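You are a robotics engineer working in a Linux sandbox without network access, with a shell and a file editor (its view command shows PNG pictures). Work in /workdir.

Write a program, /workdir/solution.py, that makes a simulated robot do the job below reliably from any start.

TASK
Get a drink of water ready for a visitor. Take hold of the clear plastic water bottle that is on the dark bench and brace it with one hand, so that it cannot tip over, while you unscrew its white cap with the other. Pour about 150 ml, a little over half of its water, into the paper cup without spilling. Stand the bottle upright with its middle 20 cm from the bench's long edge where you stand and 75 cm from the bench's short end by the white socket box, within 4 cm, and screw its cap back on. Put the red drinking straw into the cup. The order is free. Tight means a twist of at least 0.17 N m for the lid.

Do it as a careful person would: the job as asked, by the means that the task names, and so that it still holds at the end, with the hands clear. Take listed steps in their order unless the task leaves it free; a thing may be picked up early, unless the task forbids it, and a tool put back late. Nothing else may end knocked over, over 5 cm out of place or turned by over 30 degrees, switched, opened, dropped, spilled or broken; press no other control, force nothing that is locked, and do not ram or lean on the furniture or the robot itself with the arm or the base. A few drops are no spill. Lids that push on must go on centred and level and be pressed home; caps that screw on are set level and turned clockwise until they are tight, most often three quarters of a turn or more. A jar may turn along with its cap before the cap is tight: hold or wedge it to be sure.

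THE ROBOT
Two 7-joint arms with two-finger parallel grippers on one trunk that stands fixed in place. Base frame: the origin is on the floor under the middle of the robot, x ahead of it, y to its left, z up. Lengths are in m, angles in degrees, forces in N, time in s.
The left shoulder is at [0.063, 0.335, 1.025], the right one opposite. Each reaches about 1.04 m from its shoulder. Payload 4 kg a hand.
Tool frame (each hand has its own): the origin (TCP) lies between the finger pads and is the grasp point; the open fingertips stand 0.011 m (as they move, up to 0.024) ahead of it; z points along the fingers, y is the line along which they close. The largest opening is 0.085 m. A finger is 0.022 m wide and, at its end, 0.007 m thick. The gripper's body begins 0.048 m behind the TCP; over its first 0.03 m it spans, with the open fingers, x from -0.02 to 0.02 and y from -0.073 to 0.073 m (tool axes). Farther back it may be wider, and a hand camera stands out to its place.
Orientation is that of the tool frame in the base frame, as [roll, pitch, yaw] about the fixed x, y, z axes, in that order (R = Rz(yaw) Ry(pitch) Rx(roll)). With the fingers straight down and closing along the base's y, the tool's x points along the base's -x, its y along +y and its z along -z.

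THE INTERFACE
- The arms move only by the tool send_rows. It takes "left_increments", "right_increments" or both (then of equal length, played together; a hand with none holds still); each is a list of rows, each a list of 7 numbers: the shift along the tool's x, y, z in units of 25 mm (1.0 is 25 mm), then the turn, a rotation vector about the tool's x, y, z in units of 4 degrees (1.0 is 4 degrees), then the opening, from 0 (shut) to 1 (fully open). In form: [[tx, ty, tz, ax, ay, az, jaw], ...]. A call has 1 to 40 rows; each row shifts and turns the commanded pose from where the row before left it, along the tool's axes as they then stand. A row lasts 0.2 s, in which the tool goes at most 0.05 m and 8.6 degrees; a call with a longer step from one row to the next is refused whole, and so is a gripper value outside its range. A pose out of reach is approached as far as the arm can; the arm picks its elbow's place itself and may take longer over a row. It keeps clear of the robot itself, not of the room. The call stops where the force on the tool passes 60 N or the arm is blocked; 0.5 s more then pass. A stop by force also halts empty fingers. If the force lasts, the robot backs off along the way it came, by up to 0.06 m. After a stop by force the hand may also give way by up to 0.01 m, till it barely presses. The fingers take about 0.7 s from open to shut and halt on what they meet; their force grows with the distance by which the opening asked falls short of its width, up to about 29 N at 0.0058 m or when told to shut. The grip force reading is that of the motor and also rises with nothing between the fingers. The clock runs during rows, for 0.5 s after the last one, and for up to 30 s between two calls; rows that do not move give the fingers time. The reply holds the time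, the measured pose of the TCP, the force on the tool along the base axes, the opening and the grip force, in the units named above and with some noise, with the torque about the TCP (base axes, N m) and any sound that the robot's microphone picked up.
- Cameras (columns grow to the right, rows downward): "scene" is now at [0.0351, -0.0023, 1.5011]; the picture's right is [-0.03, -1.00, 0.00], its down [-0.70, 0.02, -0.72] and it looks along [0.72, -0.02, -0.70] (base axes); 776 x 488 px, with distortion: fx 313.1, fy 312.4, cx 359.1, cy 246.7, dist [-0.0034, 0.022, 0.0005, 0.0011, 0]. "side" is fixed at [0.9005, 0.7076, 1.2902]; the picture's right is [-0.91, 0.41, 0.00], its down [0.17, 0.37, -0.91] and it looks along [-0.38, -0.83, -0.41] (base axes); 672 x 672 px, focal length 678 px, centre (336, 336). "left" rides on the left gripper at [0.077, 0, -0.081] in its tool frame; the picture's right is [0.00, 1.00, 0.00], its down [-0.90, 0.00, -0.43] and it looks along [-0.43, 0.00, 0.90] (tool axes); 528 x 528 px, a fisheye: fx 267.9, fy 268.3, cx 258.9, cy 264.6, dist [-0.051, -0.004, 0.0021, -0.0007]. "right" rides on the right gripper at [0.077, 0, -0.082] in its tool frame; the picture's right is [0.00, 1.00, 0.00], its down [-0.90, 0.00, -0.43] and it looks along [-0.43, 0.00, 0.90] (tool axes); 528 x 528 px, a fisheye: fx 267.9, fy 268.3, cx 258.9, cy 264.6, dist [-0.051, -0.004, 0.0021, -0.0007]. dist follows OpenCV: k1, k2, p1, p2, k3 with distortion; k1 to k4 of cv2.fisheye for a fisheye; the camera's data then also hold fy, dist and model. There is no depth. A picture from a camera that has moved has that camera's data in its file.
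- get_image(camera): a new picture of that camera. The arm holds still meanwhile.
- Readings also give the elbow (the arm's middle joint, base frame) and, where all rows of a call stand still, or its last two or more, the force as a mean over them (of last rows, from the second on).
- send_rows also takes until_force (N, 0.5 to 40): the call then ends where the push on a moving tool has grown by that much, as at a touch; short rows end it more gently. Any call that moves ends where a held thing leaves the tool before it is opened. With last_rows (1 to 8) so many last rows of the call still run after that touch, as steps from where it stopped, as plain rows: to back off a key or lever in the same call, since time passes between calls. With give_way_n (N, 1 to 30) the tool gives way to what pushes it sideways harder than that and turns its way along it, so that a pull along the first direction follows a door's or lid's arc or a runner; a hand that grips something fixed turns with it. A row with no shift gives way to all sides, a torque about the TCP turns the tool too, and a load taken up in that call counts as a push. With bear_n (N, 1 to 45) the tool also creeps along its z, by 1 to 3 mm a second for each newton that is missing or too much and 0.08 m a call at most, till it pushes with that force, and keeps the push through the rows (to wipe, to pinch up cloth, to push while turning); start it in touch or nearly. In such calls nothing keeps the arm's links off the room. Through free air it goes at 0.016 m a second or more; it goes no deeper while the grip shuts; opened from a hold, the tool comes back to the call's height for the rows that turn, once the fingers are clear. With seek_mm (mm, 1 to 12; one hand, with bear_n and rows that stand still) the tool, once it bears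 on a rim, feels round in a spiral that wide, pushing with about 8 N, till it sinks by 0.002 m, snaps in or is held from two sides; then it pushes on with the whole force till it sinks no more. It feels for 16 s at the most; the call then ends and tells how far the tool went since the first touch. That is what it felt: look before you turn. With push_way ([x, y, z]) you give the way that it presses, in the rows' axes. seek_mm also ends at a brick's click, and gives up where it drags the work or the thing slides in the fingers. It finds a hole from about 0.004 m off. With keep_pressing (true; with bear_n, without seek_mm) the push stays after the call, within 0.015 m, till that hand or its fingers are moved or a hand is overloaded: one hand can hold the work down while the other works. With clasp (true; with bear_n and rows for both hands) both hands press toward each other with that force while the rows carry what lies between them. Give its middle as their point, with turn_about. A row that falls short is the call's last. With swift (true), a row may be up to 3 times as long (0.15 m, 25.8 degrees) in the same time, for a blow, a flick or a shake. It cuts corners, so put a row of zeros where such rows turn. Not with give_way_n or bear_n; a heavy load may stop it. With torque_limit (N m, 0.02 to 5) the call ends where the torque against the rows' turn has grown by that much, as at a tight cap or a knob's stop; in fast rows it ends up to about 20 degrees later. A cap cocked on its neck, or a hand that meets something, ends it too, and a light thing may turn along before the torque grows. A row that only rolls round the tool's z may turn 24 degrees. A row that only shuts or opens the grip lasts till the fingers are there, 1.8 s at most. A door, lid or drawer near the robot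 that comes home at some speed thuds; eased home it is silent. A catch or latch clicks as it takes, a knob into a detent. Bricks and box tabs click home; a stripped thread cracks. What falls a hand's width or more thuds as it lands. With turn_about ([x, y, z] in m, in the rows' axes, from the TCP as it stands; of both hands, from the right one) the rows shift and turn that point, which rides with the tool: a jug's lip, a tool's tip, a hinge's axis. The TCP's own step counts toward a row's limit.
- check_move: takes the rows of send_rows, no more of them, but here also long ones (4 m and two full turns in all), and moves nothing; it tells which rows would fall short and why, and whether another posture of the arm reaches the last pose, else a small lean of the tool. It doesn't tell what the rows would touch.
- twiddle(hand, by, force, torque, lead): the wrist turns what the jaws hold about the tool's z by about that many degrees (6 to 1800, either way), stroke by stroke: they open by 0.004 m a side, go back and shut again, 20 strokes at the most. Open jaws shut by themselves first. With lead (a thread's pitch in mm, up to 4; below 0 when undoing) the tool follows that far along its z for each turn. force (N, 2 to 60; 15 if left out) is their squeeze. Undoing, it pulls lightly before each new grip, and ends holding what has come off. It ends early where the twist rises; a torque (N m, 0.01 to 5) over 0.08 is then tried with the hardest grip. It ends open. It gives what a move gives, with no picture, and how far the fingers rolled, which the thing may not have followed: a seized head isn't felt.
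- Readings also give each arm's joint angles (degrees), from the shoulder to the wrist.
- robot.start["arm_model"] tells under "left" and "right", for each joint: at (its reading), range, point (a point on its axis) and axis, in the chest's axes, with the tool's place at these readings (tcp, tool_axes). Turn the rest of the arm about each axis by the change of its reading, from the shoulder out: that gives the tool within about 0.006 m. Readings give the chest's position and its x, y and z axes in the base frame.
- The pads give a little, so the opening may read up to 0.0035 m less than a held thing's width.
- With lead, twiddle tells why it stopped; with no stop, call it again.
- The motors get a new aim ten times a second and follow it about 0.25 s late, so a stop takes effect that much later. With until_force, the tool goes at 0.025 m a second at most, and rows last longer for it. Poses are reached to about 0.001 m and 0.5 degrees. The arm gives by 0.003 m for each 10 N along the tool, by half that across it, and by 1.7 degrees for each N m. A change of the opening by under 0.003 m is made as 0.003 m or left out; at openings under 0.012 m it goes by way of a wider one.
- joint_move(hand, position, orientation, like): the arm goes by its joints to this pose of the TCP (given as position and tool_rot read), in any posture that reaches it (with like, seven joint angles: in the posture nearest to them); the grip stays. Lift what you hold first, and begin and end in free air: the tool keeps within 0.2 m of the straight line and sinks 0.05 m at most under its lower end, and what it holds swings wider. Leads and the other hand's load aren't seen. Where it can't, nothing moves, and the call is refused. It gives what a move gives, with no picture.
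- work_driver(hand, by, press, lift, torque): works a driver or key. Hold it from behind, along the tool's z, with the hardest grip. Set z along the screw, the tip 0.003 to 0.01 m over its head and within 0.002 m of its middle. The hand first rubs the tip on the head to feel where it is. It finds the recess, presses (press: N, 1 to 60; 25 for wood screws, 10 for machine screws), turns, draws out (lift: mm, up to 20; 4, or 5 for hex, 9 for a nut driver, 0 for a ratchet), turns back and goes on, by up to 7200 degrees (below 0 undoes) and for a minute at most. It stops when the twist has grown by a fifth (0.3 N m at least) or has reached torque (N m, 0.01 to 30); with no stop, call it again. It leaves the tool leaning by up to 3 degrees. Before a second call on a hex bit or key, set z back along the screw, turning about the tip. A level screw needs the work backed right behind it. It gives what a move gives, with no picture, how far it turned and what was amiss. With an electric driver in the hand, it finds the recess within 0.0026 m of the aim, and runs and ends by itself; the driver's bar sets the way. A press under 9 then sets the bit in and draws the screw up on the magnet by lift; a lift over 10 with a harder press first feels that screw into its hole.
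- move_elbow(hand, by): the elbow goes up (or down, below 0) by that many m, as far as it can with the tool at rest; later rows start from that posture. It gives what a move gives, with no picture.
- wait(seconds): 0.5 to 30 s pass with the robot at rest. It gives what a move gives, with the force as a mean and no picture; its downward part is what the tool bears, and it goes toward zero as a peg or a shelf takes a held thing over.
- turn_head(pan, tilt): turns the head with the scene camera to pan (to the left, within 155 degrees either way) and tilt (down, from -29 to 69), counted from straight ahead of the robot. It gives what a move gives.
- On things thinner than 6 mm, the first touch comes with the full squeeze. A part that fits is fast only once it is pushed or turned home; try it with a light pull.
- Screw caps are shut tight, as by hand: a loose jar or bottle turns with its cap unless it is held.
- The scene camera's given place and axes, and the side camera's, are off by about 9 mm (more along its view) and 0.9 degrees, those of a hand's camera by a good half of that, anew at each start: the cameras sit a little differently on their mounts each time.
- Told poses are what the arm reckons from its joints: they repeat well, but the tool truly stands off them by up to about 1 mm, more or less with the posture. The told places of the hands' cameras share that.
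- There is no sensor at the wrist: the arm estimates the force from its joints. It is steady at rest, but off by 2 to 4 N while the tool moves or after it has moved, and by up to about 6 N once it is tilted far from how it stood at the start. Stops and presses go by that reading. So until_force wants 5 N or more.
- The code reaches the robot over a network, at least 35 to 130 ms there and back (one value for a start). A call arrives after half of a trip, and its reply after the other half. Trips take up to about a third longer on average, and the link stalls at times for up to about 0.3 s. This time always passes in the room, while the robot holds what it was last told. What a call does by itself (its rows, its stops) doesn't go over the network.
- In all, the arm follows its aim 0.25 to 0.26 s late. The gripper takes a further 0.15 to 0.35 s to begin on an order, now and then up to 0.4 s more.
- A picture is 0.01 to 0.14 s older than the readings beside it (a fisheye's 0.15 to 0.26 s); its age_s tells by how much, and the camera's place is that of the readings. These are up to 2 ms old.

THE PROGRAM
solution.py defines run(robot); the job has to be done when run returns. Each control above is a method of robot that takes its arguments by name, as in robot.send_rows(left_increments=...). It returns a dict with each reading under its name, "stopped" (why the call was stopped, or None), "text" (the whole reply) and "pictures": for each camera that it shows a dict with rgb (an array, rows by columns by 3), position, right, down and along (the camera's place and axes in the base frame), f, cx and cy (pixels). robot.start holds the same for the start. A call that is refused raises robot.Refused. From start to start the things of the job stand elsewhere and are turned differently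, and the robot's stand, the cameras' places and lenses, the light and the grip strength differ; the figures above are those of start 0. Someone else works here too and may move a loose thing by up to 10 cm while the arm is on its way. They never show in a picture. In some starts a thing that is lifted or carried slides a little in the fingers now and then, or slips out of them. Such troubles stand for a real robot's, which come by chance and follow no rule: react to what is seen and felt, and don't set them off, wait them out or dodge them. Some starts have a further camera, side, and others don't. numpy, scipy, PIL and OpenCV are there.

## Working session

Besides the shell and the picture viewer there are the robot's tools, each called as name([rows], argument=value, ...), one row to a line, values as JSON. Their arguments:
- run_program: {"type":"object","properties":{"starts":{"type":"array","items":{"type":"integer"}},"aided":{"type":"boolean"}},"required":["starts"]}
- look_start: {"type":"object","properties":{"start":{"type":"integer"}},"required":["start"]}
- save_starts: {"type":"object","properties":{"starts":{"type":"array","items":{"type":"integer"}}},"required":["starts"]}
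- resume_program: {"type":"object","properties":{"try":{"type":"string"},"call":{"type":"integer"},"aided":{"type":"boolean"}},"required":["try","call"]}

Start 0 reads:
t: 0.0
left_position: [0.3423, 0.1571, 1.2151]
left_tool_rot: [-180.0, 0.0, -180.0]
left_contact_force: [0.0, 0.0, 0.0]
left_ft_torque: [0.0, 0.0, 0.0]
left_grip_width: 0.0853
left_grasp_force: 0.0
left_joint angles: [29.2, 3.7, -2.4, 71.6, 0.2, 104.7, 148.5]
left_elbow: [0.0859, 0.3209, 1.4451]
right_position: [0.4237, -0.1787, 1.153]
right_tool_rot: [-180.0, 0.1, 180.0]
right_contact_force: [0.0, 0.0, 0.0]
right_ft_torque: [0.0, 0.0, 0.0]
right_grip_width: 0.0853
right_grasp_force: 0.0
right_joint angles: [-4.3, 14.0, -36.5, 73.5, 8.3, 95.0, 149.4]
right_elbow: [0.1571, -0.3441, 1.4339]
chest position: [0.0001, 0.0001, 1.0247]
chest axes: [[1.0, -0.0002, 0.0], [0.0002, 1.0, 0.0], [0.0, 0.0, 1.0]]
head pan, tilt: [-1.4, 44.2]
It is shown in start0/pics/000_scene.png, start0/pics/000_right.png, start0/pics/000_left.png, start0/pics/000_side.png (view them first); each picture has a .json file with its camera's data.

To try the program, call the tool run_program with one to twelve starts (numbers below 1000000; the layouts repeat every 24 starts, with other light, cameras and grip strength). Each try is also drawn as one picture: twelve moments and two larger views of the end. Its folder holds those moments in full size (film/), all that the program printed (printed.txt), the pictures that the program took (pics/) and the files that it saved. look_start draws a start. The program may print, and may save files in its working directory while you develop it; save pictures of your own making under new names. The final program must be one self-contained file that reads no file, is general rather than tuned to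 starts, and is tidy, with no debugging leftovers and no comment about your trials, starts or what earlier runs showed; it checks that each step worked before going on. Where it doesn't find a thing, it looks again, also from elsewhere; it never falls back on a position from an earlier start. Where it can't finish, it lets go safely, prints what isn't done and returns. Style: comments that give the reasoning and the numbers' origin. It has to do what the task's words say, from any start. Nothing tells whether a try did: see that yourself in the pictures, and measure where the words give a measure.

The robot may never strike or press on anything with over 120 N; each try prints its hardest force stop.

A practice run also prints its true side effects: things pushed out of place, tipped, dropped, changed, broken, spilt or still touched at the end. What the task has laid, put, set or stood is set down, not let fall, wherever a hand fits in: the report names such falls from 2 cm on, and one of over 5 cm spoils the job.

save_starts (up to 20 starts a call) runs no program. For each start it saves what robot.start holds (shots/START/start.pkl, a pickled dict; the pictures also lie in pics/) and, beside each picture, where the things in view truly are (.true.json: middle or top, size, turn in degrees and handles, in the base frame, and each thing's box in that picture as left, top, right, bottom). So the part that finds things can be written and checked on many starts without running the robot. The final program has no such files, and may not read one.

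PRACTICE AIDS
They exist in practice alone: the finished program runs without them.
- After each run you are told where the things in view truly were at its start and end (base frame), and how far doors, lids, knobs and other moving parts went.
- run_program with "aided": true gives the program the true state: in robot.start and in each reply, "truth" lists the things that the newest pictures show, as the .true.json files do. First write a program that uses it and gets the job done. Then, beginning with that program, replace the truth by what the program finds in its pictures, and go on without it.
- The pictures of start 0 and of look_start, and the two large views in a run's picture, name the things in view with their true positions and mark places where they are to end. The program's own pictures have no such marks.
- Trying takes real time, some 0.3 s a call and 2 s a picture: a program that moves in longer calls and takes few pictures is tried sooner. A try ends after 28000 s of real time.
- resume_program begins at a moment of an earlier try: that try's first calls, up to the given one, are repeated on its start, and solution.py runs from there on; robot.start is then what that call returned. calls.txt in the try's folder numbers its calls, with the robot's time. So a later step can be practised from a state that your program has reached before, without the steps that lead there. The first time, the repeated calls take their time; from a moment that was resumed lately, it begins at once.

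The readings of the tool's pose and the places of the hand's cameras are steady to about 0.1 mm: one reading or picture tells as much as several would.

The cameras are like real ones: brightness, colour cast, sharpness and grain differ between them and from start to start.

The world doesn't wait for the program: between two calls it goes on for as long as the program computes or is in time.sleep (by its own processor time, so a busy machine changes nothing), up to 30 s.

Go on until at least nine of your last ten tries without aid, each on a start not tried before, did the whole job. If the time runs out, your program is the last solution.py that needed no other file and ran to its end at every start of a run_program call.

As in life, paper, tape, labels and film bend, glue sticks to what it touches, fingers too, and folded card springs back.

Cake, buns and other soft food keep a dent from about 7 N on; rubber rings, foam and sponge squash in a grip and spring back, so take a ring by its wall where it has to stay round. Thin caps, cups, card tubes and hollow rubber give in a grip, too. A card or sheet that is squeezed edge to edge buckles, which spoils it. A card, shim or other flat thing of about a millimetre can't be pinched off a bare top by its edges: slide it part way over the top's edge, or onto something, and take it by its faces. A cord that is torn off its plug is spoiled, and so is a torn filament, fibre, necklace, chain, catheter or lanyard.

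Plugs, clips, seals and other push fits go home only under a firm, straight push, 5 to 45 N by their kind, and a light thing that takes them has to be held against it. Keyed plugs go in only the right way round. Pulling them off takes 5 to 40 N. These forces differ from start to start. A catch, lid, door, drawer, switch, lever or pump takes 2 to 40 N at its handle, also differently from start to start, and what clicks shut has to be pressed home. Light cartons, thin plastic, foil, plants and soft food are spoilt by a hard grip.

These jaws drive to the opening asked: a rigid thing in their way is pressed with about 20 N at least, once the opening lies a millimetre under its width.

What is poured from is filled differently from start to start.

```bash
cd /workdir; ls -laR . | head -50; nproc; free -g; python3 -c "import cv2, numpy, scipy; print(cv2.__version__, numpy.__version__, scipy.__version__)"; python3 --version; pip list 2>/dev/null
```

```text
.:
total 16
drwxr-xr-x  4 agent agent 4096 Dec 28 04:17 .
drwxr-xr-x 22 root  root  4096 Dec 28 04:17 ..
drwxr-xr-x  2 agent agent 4096 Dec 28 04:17 pics
drwxr-xr-x  3 agent agent 4096 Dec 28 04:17 start0

./pics:
total 8
drwxr-xr-x 2 agent agent 4096 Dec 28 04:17 .
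drwxr-xr-x 4 agent agent 4096 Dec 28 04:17 ..

./start0:
total 12
drwxr-xr-x 3 agent agent 4096 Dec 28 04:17 .
drwxr-xr-x 4 agent agent 4096 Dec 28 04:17 ..
drwxr-xr-x 2 agent agent 4096 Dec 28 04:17 pics

./start0/pics:
total 1896
drwxr-xr-x 2 agent agent   4096 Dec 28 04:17 .
drwxr-xr-x 3 agent agent   4096 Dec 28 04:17 ..
-rw-r--r-- 1 agent agent    269 Jan  1  1970 000_left.json
-rw-r--r-- 1 agent agent 383477 Jan  1  1970 000_left.png
-rw-r--r-- 1 agent agent    271 Jan  1  1970 000_right.json
-rw-r--r-- 1 agent agent 367337 Jan  1  1970 000_right.png
-rw-r--r-- 1 agent agent    274 Jan  1  1970 000_scene.json
-rw-r--r-- 1 agent agent 534768 Jan  1  1970 000_scene.png
-rw-r--r-- 1 agent agent    195 Jan  1  1970 000_side.json
-rw-r--r-- 1 agent agent 626553 Jan  1  1970 000_side.png
2
               total        used        free      shared  buff/cache   available
Mem:               3           0           3           0           0           3
Swap:              0           0           0
4.12.0 2.3.5 1.16.1
Python 3.13.15
```

View /workdir/start0/pics/000_scene.png

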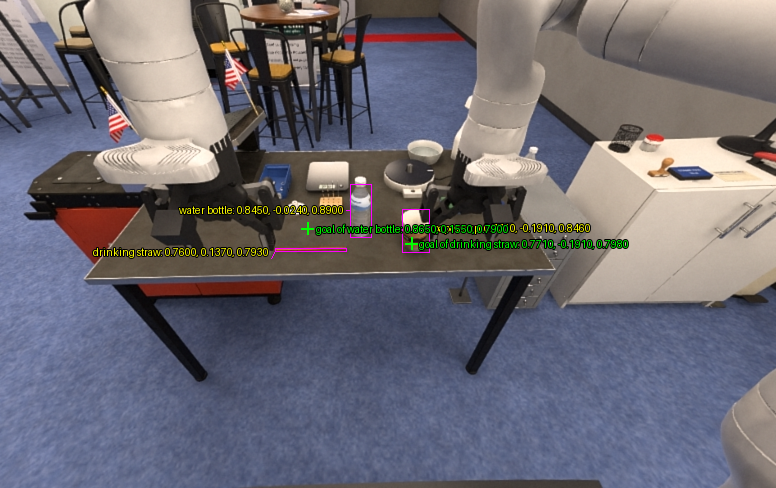

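View /workdir/start0/pics/000_right.png

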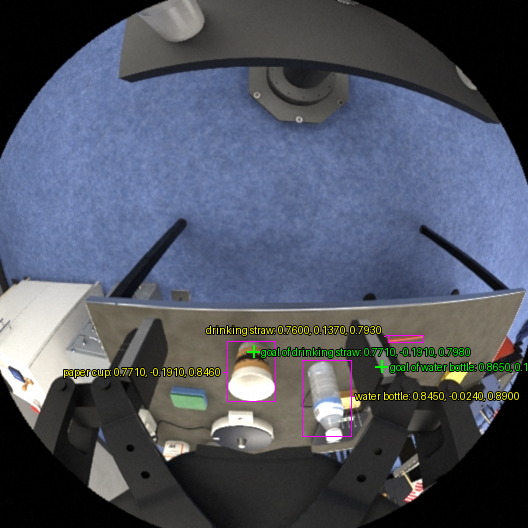

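View /workdir/start0/pics/000_left.png

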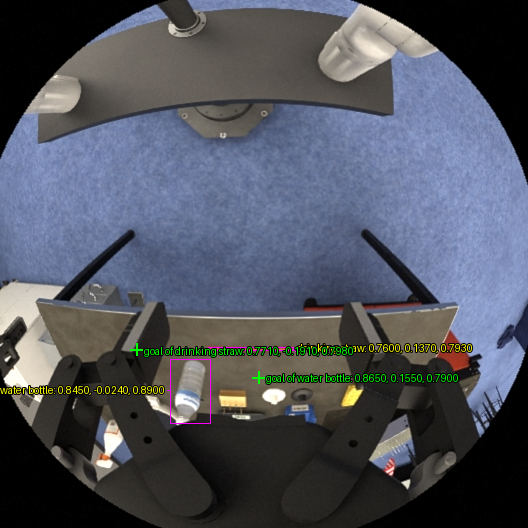

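View /workdir/start0/pics/000_side.png

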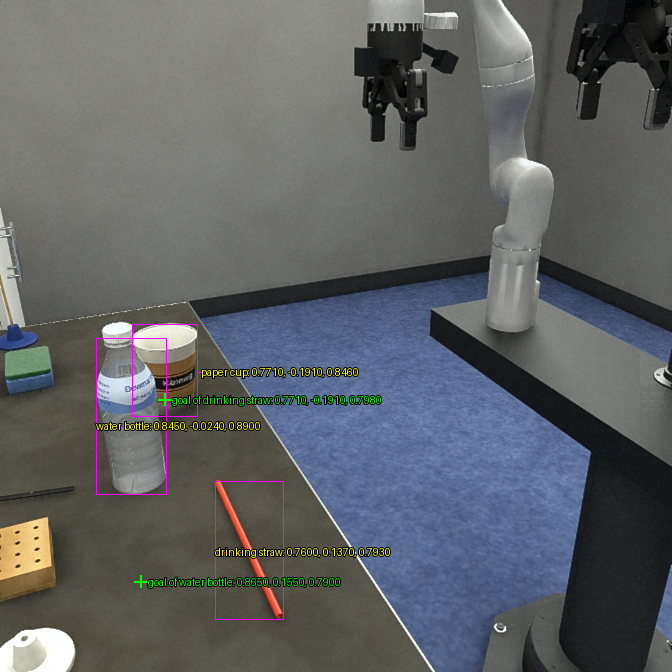

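save_starts(starts=[0,1,2,3,4,5,6,7,8,9,10,11,12,13,14,15,16,17,18,19])

```text
shots/0: start.pkl, pics/000_scene.true.json, pics/000_right.true.json, pics/000_left.true.json, pics/000_side.true.json
shots/1: start.pkl, pics/000_scene.true.json, pics/000_right.true.json, pics/000_left.true.json, pics/000_side.true.json
shots/2: start.pkl, pics/000_scene.true.json, pics/000_right.true.json, pics/000_left.true.json, pics/000_side.true.json
shots/3: start.pkl, pics/000_scene.true.json, pics/000_right.true.json, pics/000_left.true.json, pics/000_side.true.json
shots/4: start.pkl, pics/000_scene.true.json, pics/000_right.true.json, pics/000_left.true.json, pics/000_side.true.json
shots/5: start.pkl, pics/000_scene.true.json, pics/000_right.true.json, pics/000_left.true.json, pics/000_side.true.json
shots/6: start.pkl, pics/000_scene.true.json, pics/000_right.true.json, pics/000_left.true.json, pics/000_side.true.json
shots/7: start.pkl, pics/000_scene.true.json, pics/000_right.true.json, pics/000_left.true.json, pics/000_side.true.json
shots/8: start.pkl, pics/000_scene.true.json, pics/000_right.true.json, pics/000_left.true.json, pics/000_side.true.json
shots/9: start.pkl, pics/000_scene.true.json, pics/000_right.true.json, pics/000_left.true.json, pics/000_side.true.json
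shots/10: start.pkl, pics/000_scene.true.json, pics/000_right.true.json, pics/000_left.true.json, pics/000_side.true.json
shots/11: start.pkl, pics/000_scene.true.json, pics/000_right.true.json, pics/000_left.true.json, pics/000_side.true.json
shots/12: start.pkl, pics/000_scene.true.json, pics/000_right.true.json, pics/000_left.true.json, pics/000_side.true.json
shots/13: start.pkl, pics/000_scene.true.json, pics/000_right.true.json, pics/000_left.true.json, pics/000_side.true.json
shots/14: start.pkl, pics/000_scene.true.json, pics/000_right.true.json, pics/000_left.true.json, pics/000_side.true.json
shots/15: start.pkl, pics/000_scene.true.json, pics/000_right.true.json, pics/000_left.true.json, pics/000_side.true.json
shots/16: start.pkl, pics/000_scene.true.json, pics/000_right.true.json, pics/000_left.true.json, pics/000_side.true.json
shots/17: start.pkl, pics/000_scene.true.json, pics/000_right.true.json, pics/000_left.true.json, pics/000_side.true.json
shots/18: start.pkl, pics/000_scene.true.json, pics/000_right.true.json, pics/000_left.true.json, pics/000_side.true.json
shots/19: start.pkl, pics/000_scene.true.json, pics/000_right.true.json, pics/000_left.true.json, pics/000_side.true.json
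```

```bash
cd /workdir; cat start0/pics/*.json; ls -R shots | head -40
```

```text
{"position": [0.2648, 0.1562, 1.2958], "right": [0.0002, 1.0, 0.0013], "down": [0.902, -0.0007, 0.4316], "along": [0.4316, 0.0011, -0.902], "f": 267.9, "cx": 258.9, "cy": 264.6, "fy": 268.3, "dist": [-0.051, -0.004, 0.0021, -0.0007], "model": "fisheye", "age_s": 0.189}{"position": [0.3469, -0.1792, 1.2348], "right": [0.0011, 1.0, 0.0016], "down": [0.9016, -0.0018, 0.4326], "along": [0.4326, 0.001, -0.9016], "f": 267.9, "cx": 258.9, "cy": 264.6, "fy": 268.3, "dist": [-0.051, -0.004, 0.0021, -0.0007], "model": "fisheye", "age_s": 0.206}{"position": [0.0351, -0.0023, 1.5011], "right": [-0.0251, -0.9997, 0.0], "down": [-0.6968, 0.0175, -0.717], "along": [0.7168, -0.018, -0.697], "f": 313.1, "cx": 359.1, "cy": 246.7, "fy": 312.4, "dist": [-0.0034, 0.022, 0.0005, 0.0011, 0], "model": "radial", "age_s": 0.037}{"position": [0.9005, 0.7076, 1.2902], "right": [-0.911, 0.4124, 0.0], "down": [0.1691, 0.3735, -0.9121], "along": [-0.3762, -0.8309, -0.41], "f": 678.5, "cx": 336.0, "cy": 336.0, "age_s": 0.019}shots:
0
1
10
11
12
13
14
15
16
17
18
19
2
3
4
5
6
7
8
9

shots/0:
pics
start.pkl

shots/0/pics:
000_left.json
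000_left.png
000_left.true.json
000_right.json
000_right.png
000_right.true.json
000_scene.json
000_scene.png
000_scene.true.json
000_side.json
000_side.png
000_side.true.json
```

save_starts(starts=[20,21,22,23,24,25,26,27,28,29,30,31,32,33,34,35,36,37,38,39])

```text
shots/20: start.pkl, pics/000_scene.true.json, pics/000_right.true.json, pics/000_left.true.json, pics/000_side.true.json
shots/21: start.pkl, pics/000_scene.true.json, pics/000_right.true.json, pics/000_left.true.json, pics/000_side.true.json
shots/22: start.pkl, pics/000_scene.true.json, pics/000_right.true.json, pics/000_left.true.json, pics/000_side.true.json
shots/23: start.pkl, pics/000_scene.true.json, pics/000_right.true.json, pics/000_left.true.json, pics/000_side.true.json
shots/24: start.pkl, pics/000_scene.true.json, pics/000_right.true.json, pics/000_left.true.json, pics/000_side.true.json
shots/25: start.pkl, pics/000_scene.true.json, pics/000_right.true.json, pics/000_left.true.json, pics/000_side.true.json
shots/26: start.pkl, pics/000_scene.true.json, pics/000_right.true.json, pics/000_left.true.json, pics/000_side.true.json
shots/27: start.pkl, pics/000_scene.true.json, pics/000_right.true.json, pics/000_left.true.json, pics/000_side.true.json
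shots/28: start.pkl, pics/000_scene.true.json, pics/000_right.true.json, pics/000_left.true.json, pics/000_side.true.json
shots/29: start.pkl, pics/000_scene.true.json, pics/000_right.true.json, pics/000_left.true.json, pics/000_side.true.json
shots/30: start.pkl, pics/000_scene.true.json, pics/000_right.true.json, pics/000_left.true.json, pics/000_side.true.json
shots/31: start.pkl, pics/000_scene.true.json, pics/000_right.true.json, pics/000_left.true.json, pics/000_side.true.json
shots/32: start.pkl, pics/000_scene.true.json, pics/000_right.true.json, pics/000_left.true.json, pics/000_side.true.json
shots/33: start.pkl, pics/000_scene.true.json, pics/000_right.true.json, pics/000_left.true.json, pics/000_side.true.json
shots/34: start.pkl, pics/000_scene.true.json, pics/000_right.true.json, pics/000_left.true.json, pics/000_side.true.json
shots/35: start.pkl, pics/000_scene.true.json, pics/000_right.true.json, pics/000_left.true.json, pics/000_side.true.json
shots/36: start.pkl, pics/000_scene.true.json, pics/000_right.true.json, pics/000_left.true.json, pics/000_side.true.json
shots/37: start.pkl, pics/000_scene.true.json, pics/000_right.true.json, pics/000_left.true.json, pics/000_side.true.json
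shots/38: start.pkl, pics/000_scene.true.json, pics/000_right.true.json, pics/000_left.true.json, pics/000_side.true.json
shots/39: start.pkl, pics/000_scene.true.json, pics/000_right.true.json, pics/000_left.true.json, pics/000_side.true.json
```

```bash
cd /workdir; cat shots/0/pics/000_scene.true.json; echo; cat shots/0/pics/000_side.true.json; echo; python3 -c "
import pickle,pprint
d=pickle.load(open('shots/0/start.pkl','rb'))
for k,v in d.items():
    if k=='pictures':
        for c,p in v.items():
            print(c,{a:(b if a!='rgb' else b.shape) for a,b in p.items()})
    else: print(repr(k),':',v)
"
```

```text
{"time_s": 0.0, "things": [{"name": "water bottle", "centre": [0.845, -0.024, 0.89], "size": [0.064, 0.064, 0.201], "yaw": -137.0, "tilt": 0, "foot_top_z": [0.79, 0.991], "box": [350, 184, 371, 237]}, {"name": "paper cup", "centre": [0.771, -0.191, 0.846], "size": [0.09, 0.088, 0.112], "yaw": -167.0, "tilt": 0, "foot_top_z": [0.79, 0.902], "box": [402, 209, 429, 252]}, {"name": "demo bench", "top": [1.04, 0.09, 0.79], "size": [1.36, 0.74], "yaw": -90.0}, {"name": "drinking straw", "centre": [0.76, 0.137, 0.793], "size": [0.007, 0.007, 0.225], "yaw": 0.0, "tilt": 90, "foot_top_z": [0.79, 0.797], "box": [275, 248, 346, 251]}]}
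{"time_s": 0.0, "things": [{"name": "water bottle", "centre": [0.845, -0.024, 0.89], "size": [0.064, 0.064, 0.201], "yaw": -137.0, "tilt": 0, "foot_top_z": [0.79, 0.991], "box": [96, 338, 166, 494]}, {"name": "paper cup", "centre": [0.771, -0.191, 0.846], "size": [0.09, 0.088, 0.112], "yaw": -167.0, "tilt": 0, "foot_top_z": [0.79, 0.902], "box": [132, 324, 197, 416]}, {"name": "demo bench", "top": [1.04, 0.09, 0.79], "size": [1.36, 0.74], "yaw": -90.0}, {"name": "drinking straw", "centre": [0.76, 0.137, 0.793], "size": [0.007, 0.007, 0.225], "yaw": 0.0, "tilt": 90, "foot_top_z": [0.79, 0.797], "box": [215, 481, 283, 619]}]}
'stopped' : None
'text' : t: 0.0
left_position: [0.3423, 0.1571, 1.2151]
left_tool_rot: [-180.0, 0.0, -180.0]
left_contact_force: [0.0, 0.0, 0.0]
left_ft_torque: [0.0, 0.0, 0.0]
left_grip_width: 0.0853
left_grasp_force: 0.0
left_joint angles: [29.2, 3.7, -2.4, 71.6, 0.2, 104.7, 148.5]
left_elbow: [0.0859, 0.3209, 1.4451]
right_position: [0.4237, -0.1787, 1.153]
right_tool_rot: [-180.0, 0.1, 180.0]
right_contact_force: [0.0, 0.0, 0.0]
right_ft_torque: [0.0, 0.0, 0.0]
right_grip_width: 0.0853
right_grasp_force: 0.0
right_joint angles: [-4.3, 14.0, -36.5, 73.5, 8.3, 95.0, 149.4]
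right_elbow: [0.1571, -0.3441, 1.4339]
chest position: [0.0001, 0.0001, 1.0247]
chest axes: [[1.0, -0.0002, 0.0], [0.0002, 1.0, 0.0], [0.0, 0.0, 1.0]]
head pan, tilt: [-1.4, 44.2]
't' : 0.0
'left_position' : [0.3423, 0.1571, 1.2151]
'left_tool_rot' : [-180.0, 0.0, -180.0]
'left_contact_force' : [0.0, 0.0, 0.0]
'left_ft_torque' : [0.0, 0.0, 0.0]
'left_grip_width' : 0.0853
'left_grasp_force' : 0.0
'left_joint angles' : [29.2, 3.7, -2.4, 71.6, 0.2, 104.7, 148.5]
'left_elbow' : [0.0859, 0.3209, 1.4451]
'right_position' : [0.4237, -0.1787, 1.153]
'right_tool_rot' : [-180.0, 0.1, 180.0]
'right_contact_force' : [0.0, 0.0, 0.0]
'right_ft_torque' : [0.0, 0.0, 0.0]
'right_grip_width' : 0.0853
'right_grasp_force' : 0.0
'right_joint angles' : [-4.3, 14.0, -36.5, 73.5, 8.3, 95.0, 149.4]
'right_elbow' : [0.1571, -0.3441, 1.4339]
'chest position' : [0.0001, 0.0001, 1.0247]
'chest axes' : [[1.0, -0.0002, 0.0], [0.0002, 1.0, 0.0], [0.0, 0.0, 1.0]]
'head pan, tilt' : [-1.4, 44.2]
scene {'position': array([ 0.0351, -0.0023,  1.5011]), 'right': array([-0.0251, -0.9997,  0.    ]), 'down': array([-0.6968,  0.0175, -0.717 ]), 'along': array([ 0.7168, -0.018 , -0.697 ]), 'f': 313.1, 'cx': 359.1, 'cy': 246.7, 'fy': 312.4, 'dist': array([-0.0034,  0.022 ,  0.0005,  0.0011,  0.    ]), 'model': 'radial', 'age_s': 0.037, 'rgb': (488, 776, 3)}
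right {'position': array([ 0.3469, -0.1792,  1.2348]), 'right': array([0.0011, 1.    , 0.0016]), 'down': array([ 0.9016, -0.0018,  0.4326]), 'along': array([ 0.4326,  0.001 , -0.9016]), 'f': 267.9, 'cx': 258.9, 'cy': 264.6, 'fy': 268.3, 'dist': array([-0.051 , -0.004 ,  0.0021, -0.0007]), 'model': 'fisheye', 'age_s': 0.206, 'rgb': (528, 528, 3)}
left {'position': array([0.2648, 0.1562, 1.2958]), 'right': array([2.0e-04, 1.0e+00, 1.3e-03]), 'down': array([ 9.020e-01, -7.000e-04,  4.316e-01]), 'along': array([ 0.4316,  0.0011, -0.902 ]), 'f': 267.9, 'cx': 258.9, 'cy': 264.6, 'fy': 268.3, 'dist': array([-0.051 , -0.004 ,  0.0021, -0.0007]), 'model': 'fisheye', 'age_s': 0.189, 'rgb': (528, 528, 3)}
side {'position': array([0.9005, 0.7076, 1.2902]), 'right': array([-0.911 ,  0.4124,  0.    ]), 'down': array([ 0.1691,  0.3735, -0.9121]), 'along': array([-0.3762, -0.8309, -0.41  ]), 'f': 678.5, 'cx': 336.0, 'cy': 336.0, 'age_s': 0.019, 'rgb': (672, 672, 3)}
'arm_model' : {'left': {'at': [29.15, 3.73, -2.35, 71.6, 0.19, 104.67, 148.51], 'range': [[-175.0, 175.0], [-126.0, 126.0], [-175.0, 175.0], [2.0, 145.0], [-175.0, 175.0], [-117.0, 117.0], [-175.0, 175.0]], 'point': [[0.06, 0.33, -0.1284], [0.0626, 0.3347, 0.0], [0.0777, 0.3336, 0.2099], [0.0863, 0.3215, 0.4199], [0.2549, 0.2108, 0.4727], [0.3423, 0.1572, 0.4995], [0.3422, 0.1571, 0.3321]], 'axis': [[0.0, 0.0, -1.0], [0.4872, 0.8733, 0.0], [0.0568, -0.0317, 0.9979], [0.5225, 0.8526, -0.0027], [0.8252, -0.5049, 0.2534], [0.5218, 0.8531, 0.0005], [0.0004, 0.0004, -1.0]], 'slides': [False, False, False, False, False, False, False], 'tcp': [0.3423, 0.1572, 0.19], 'tool_axes': [[-1.0, -0.0006, -0.0004], [-0.0006, 1.0, 0.0004], [0.0004, 0.0004, -1.0]]}, 'right': {'at': [-4.28, 14.01, -36.46, 73.53, 8.32, 94.98, 149.36], 'range': [[-175.0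, 175.0], [-126.0, 126.0], [-175.0, 175.0], [2.0, 145.0], [-175.0, 175.0], [-117.0, 117.0], [-175.0, 175.0]], 'point': [[0.06, -0.33, -0.1284], [0.0596, -0.3354, 0.0], [0.1099, -0.3455, 0.2041], [0.1575, -0.3439, 0.4092], [0.3328, -0.2328, 0.4285], [0.4235, -0.1789, 0.4378], [0.4237, -0.1787, 0.2704]], 'axis': [[0.0, 0.0, 1.0], [0.0746, 0.9972, 0.0], [-0.2415, 0.0181, -0.9702], [-0.515, 0.845, 0.1439], [-0.8572, -0.5074, -0.0882], [-0.5094, 0.8606, -0.0003], [-0.0013, -0.0005, 1.0]], 'slides': [False, False, False, False, False, False, False], 'tcp': [0.4239, -0.1786, 0.1283], 'tool_axes': [[-1.0, 0.0003, -0.0013], [0.0003, 1.0, 0.0005], [0.0013, 0.0005, -1.0]]}}
```

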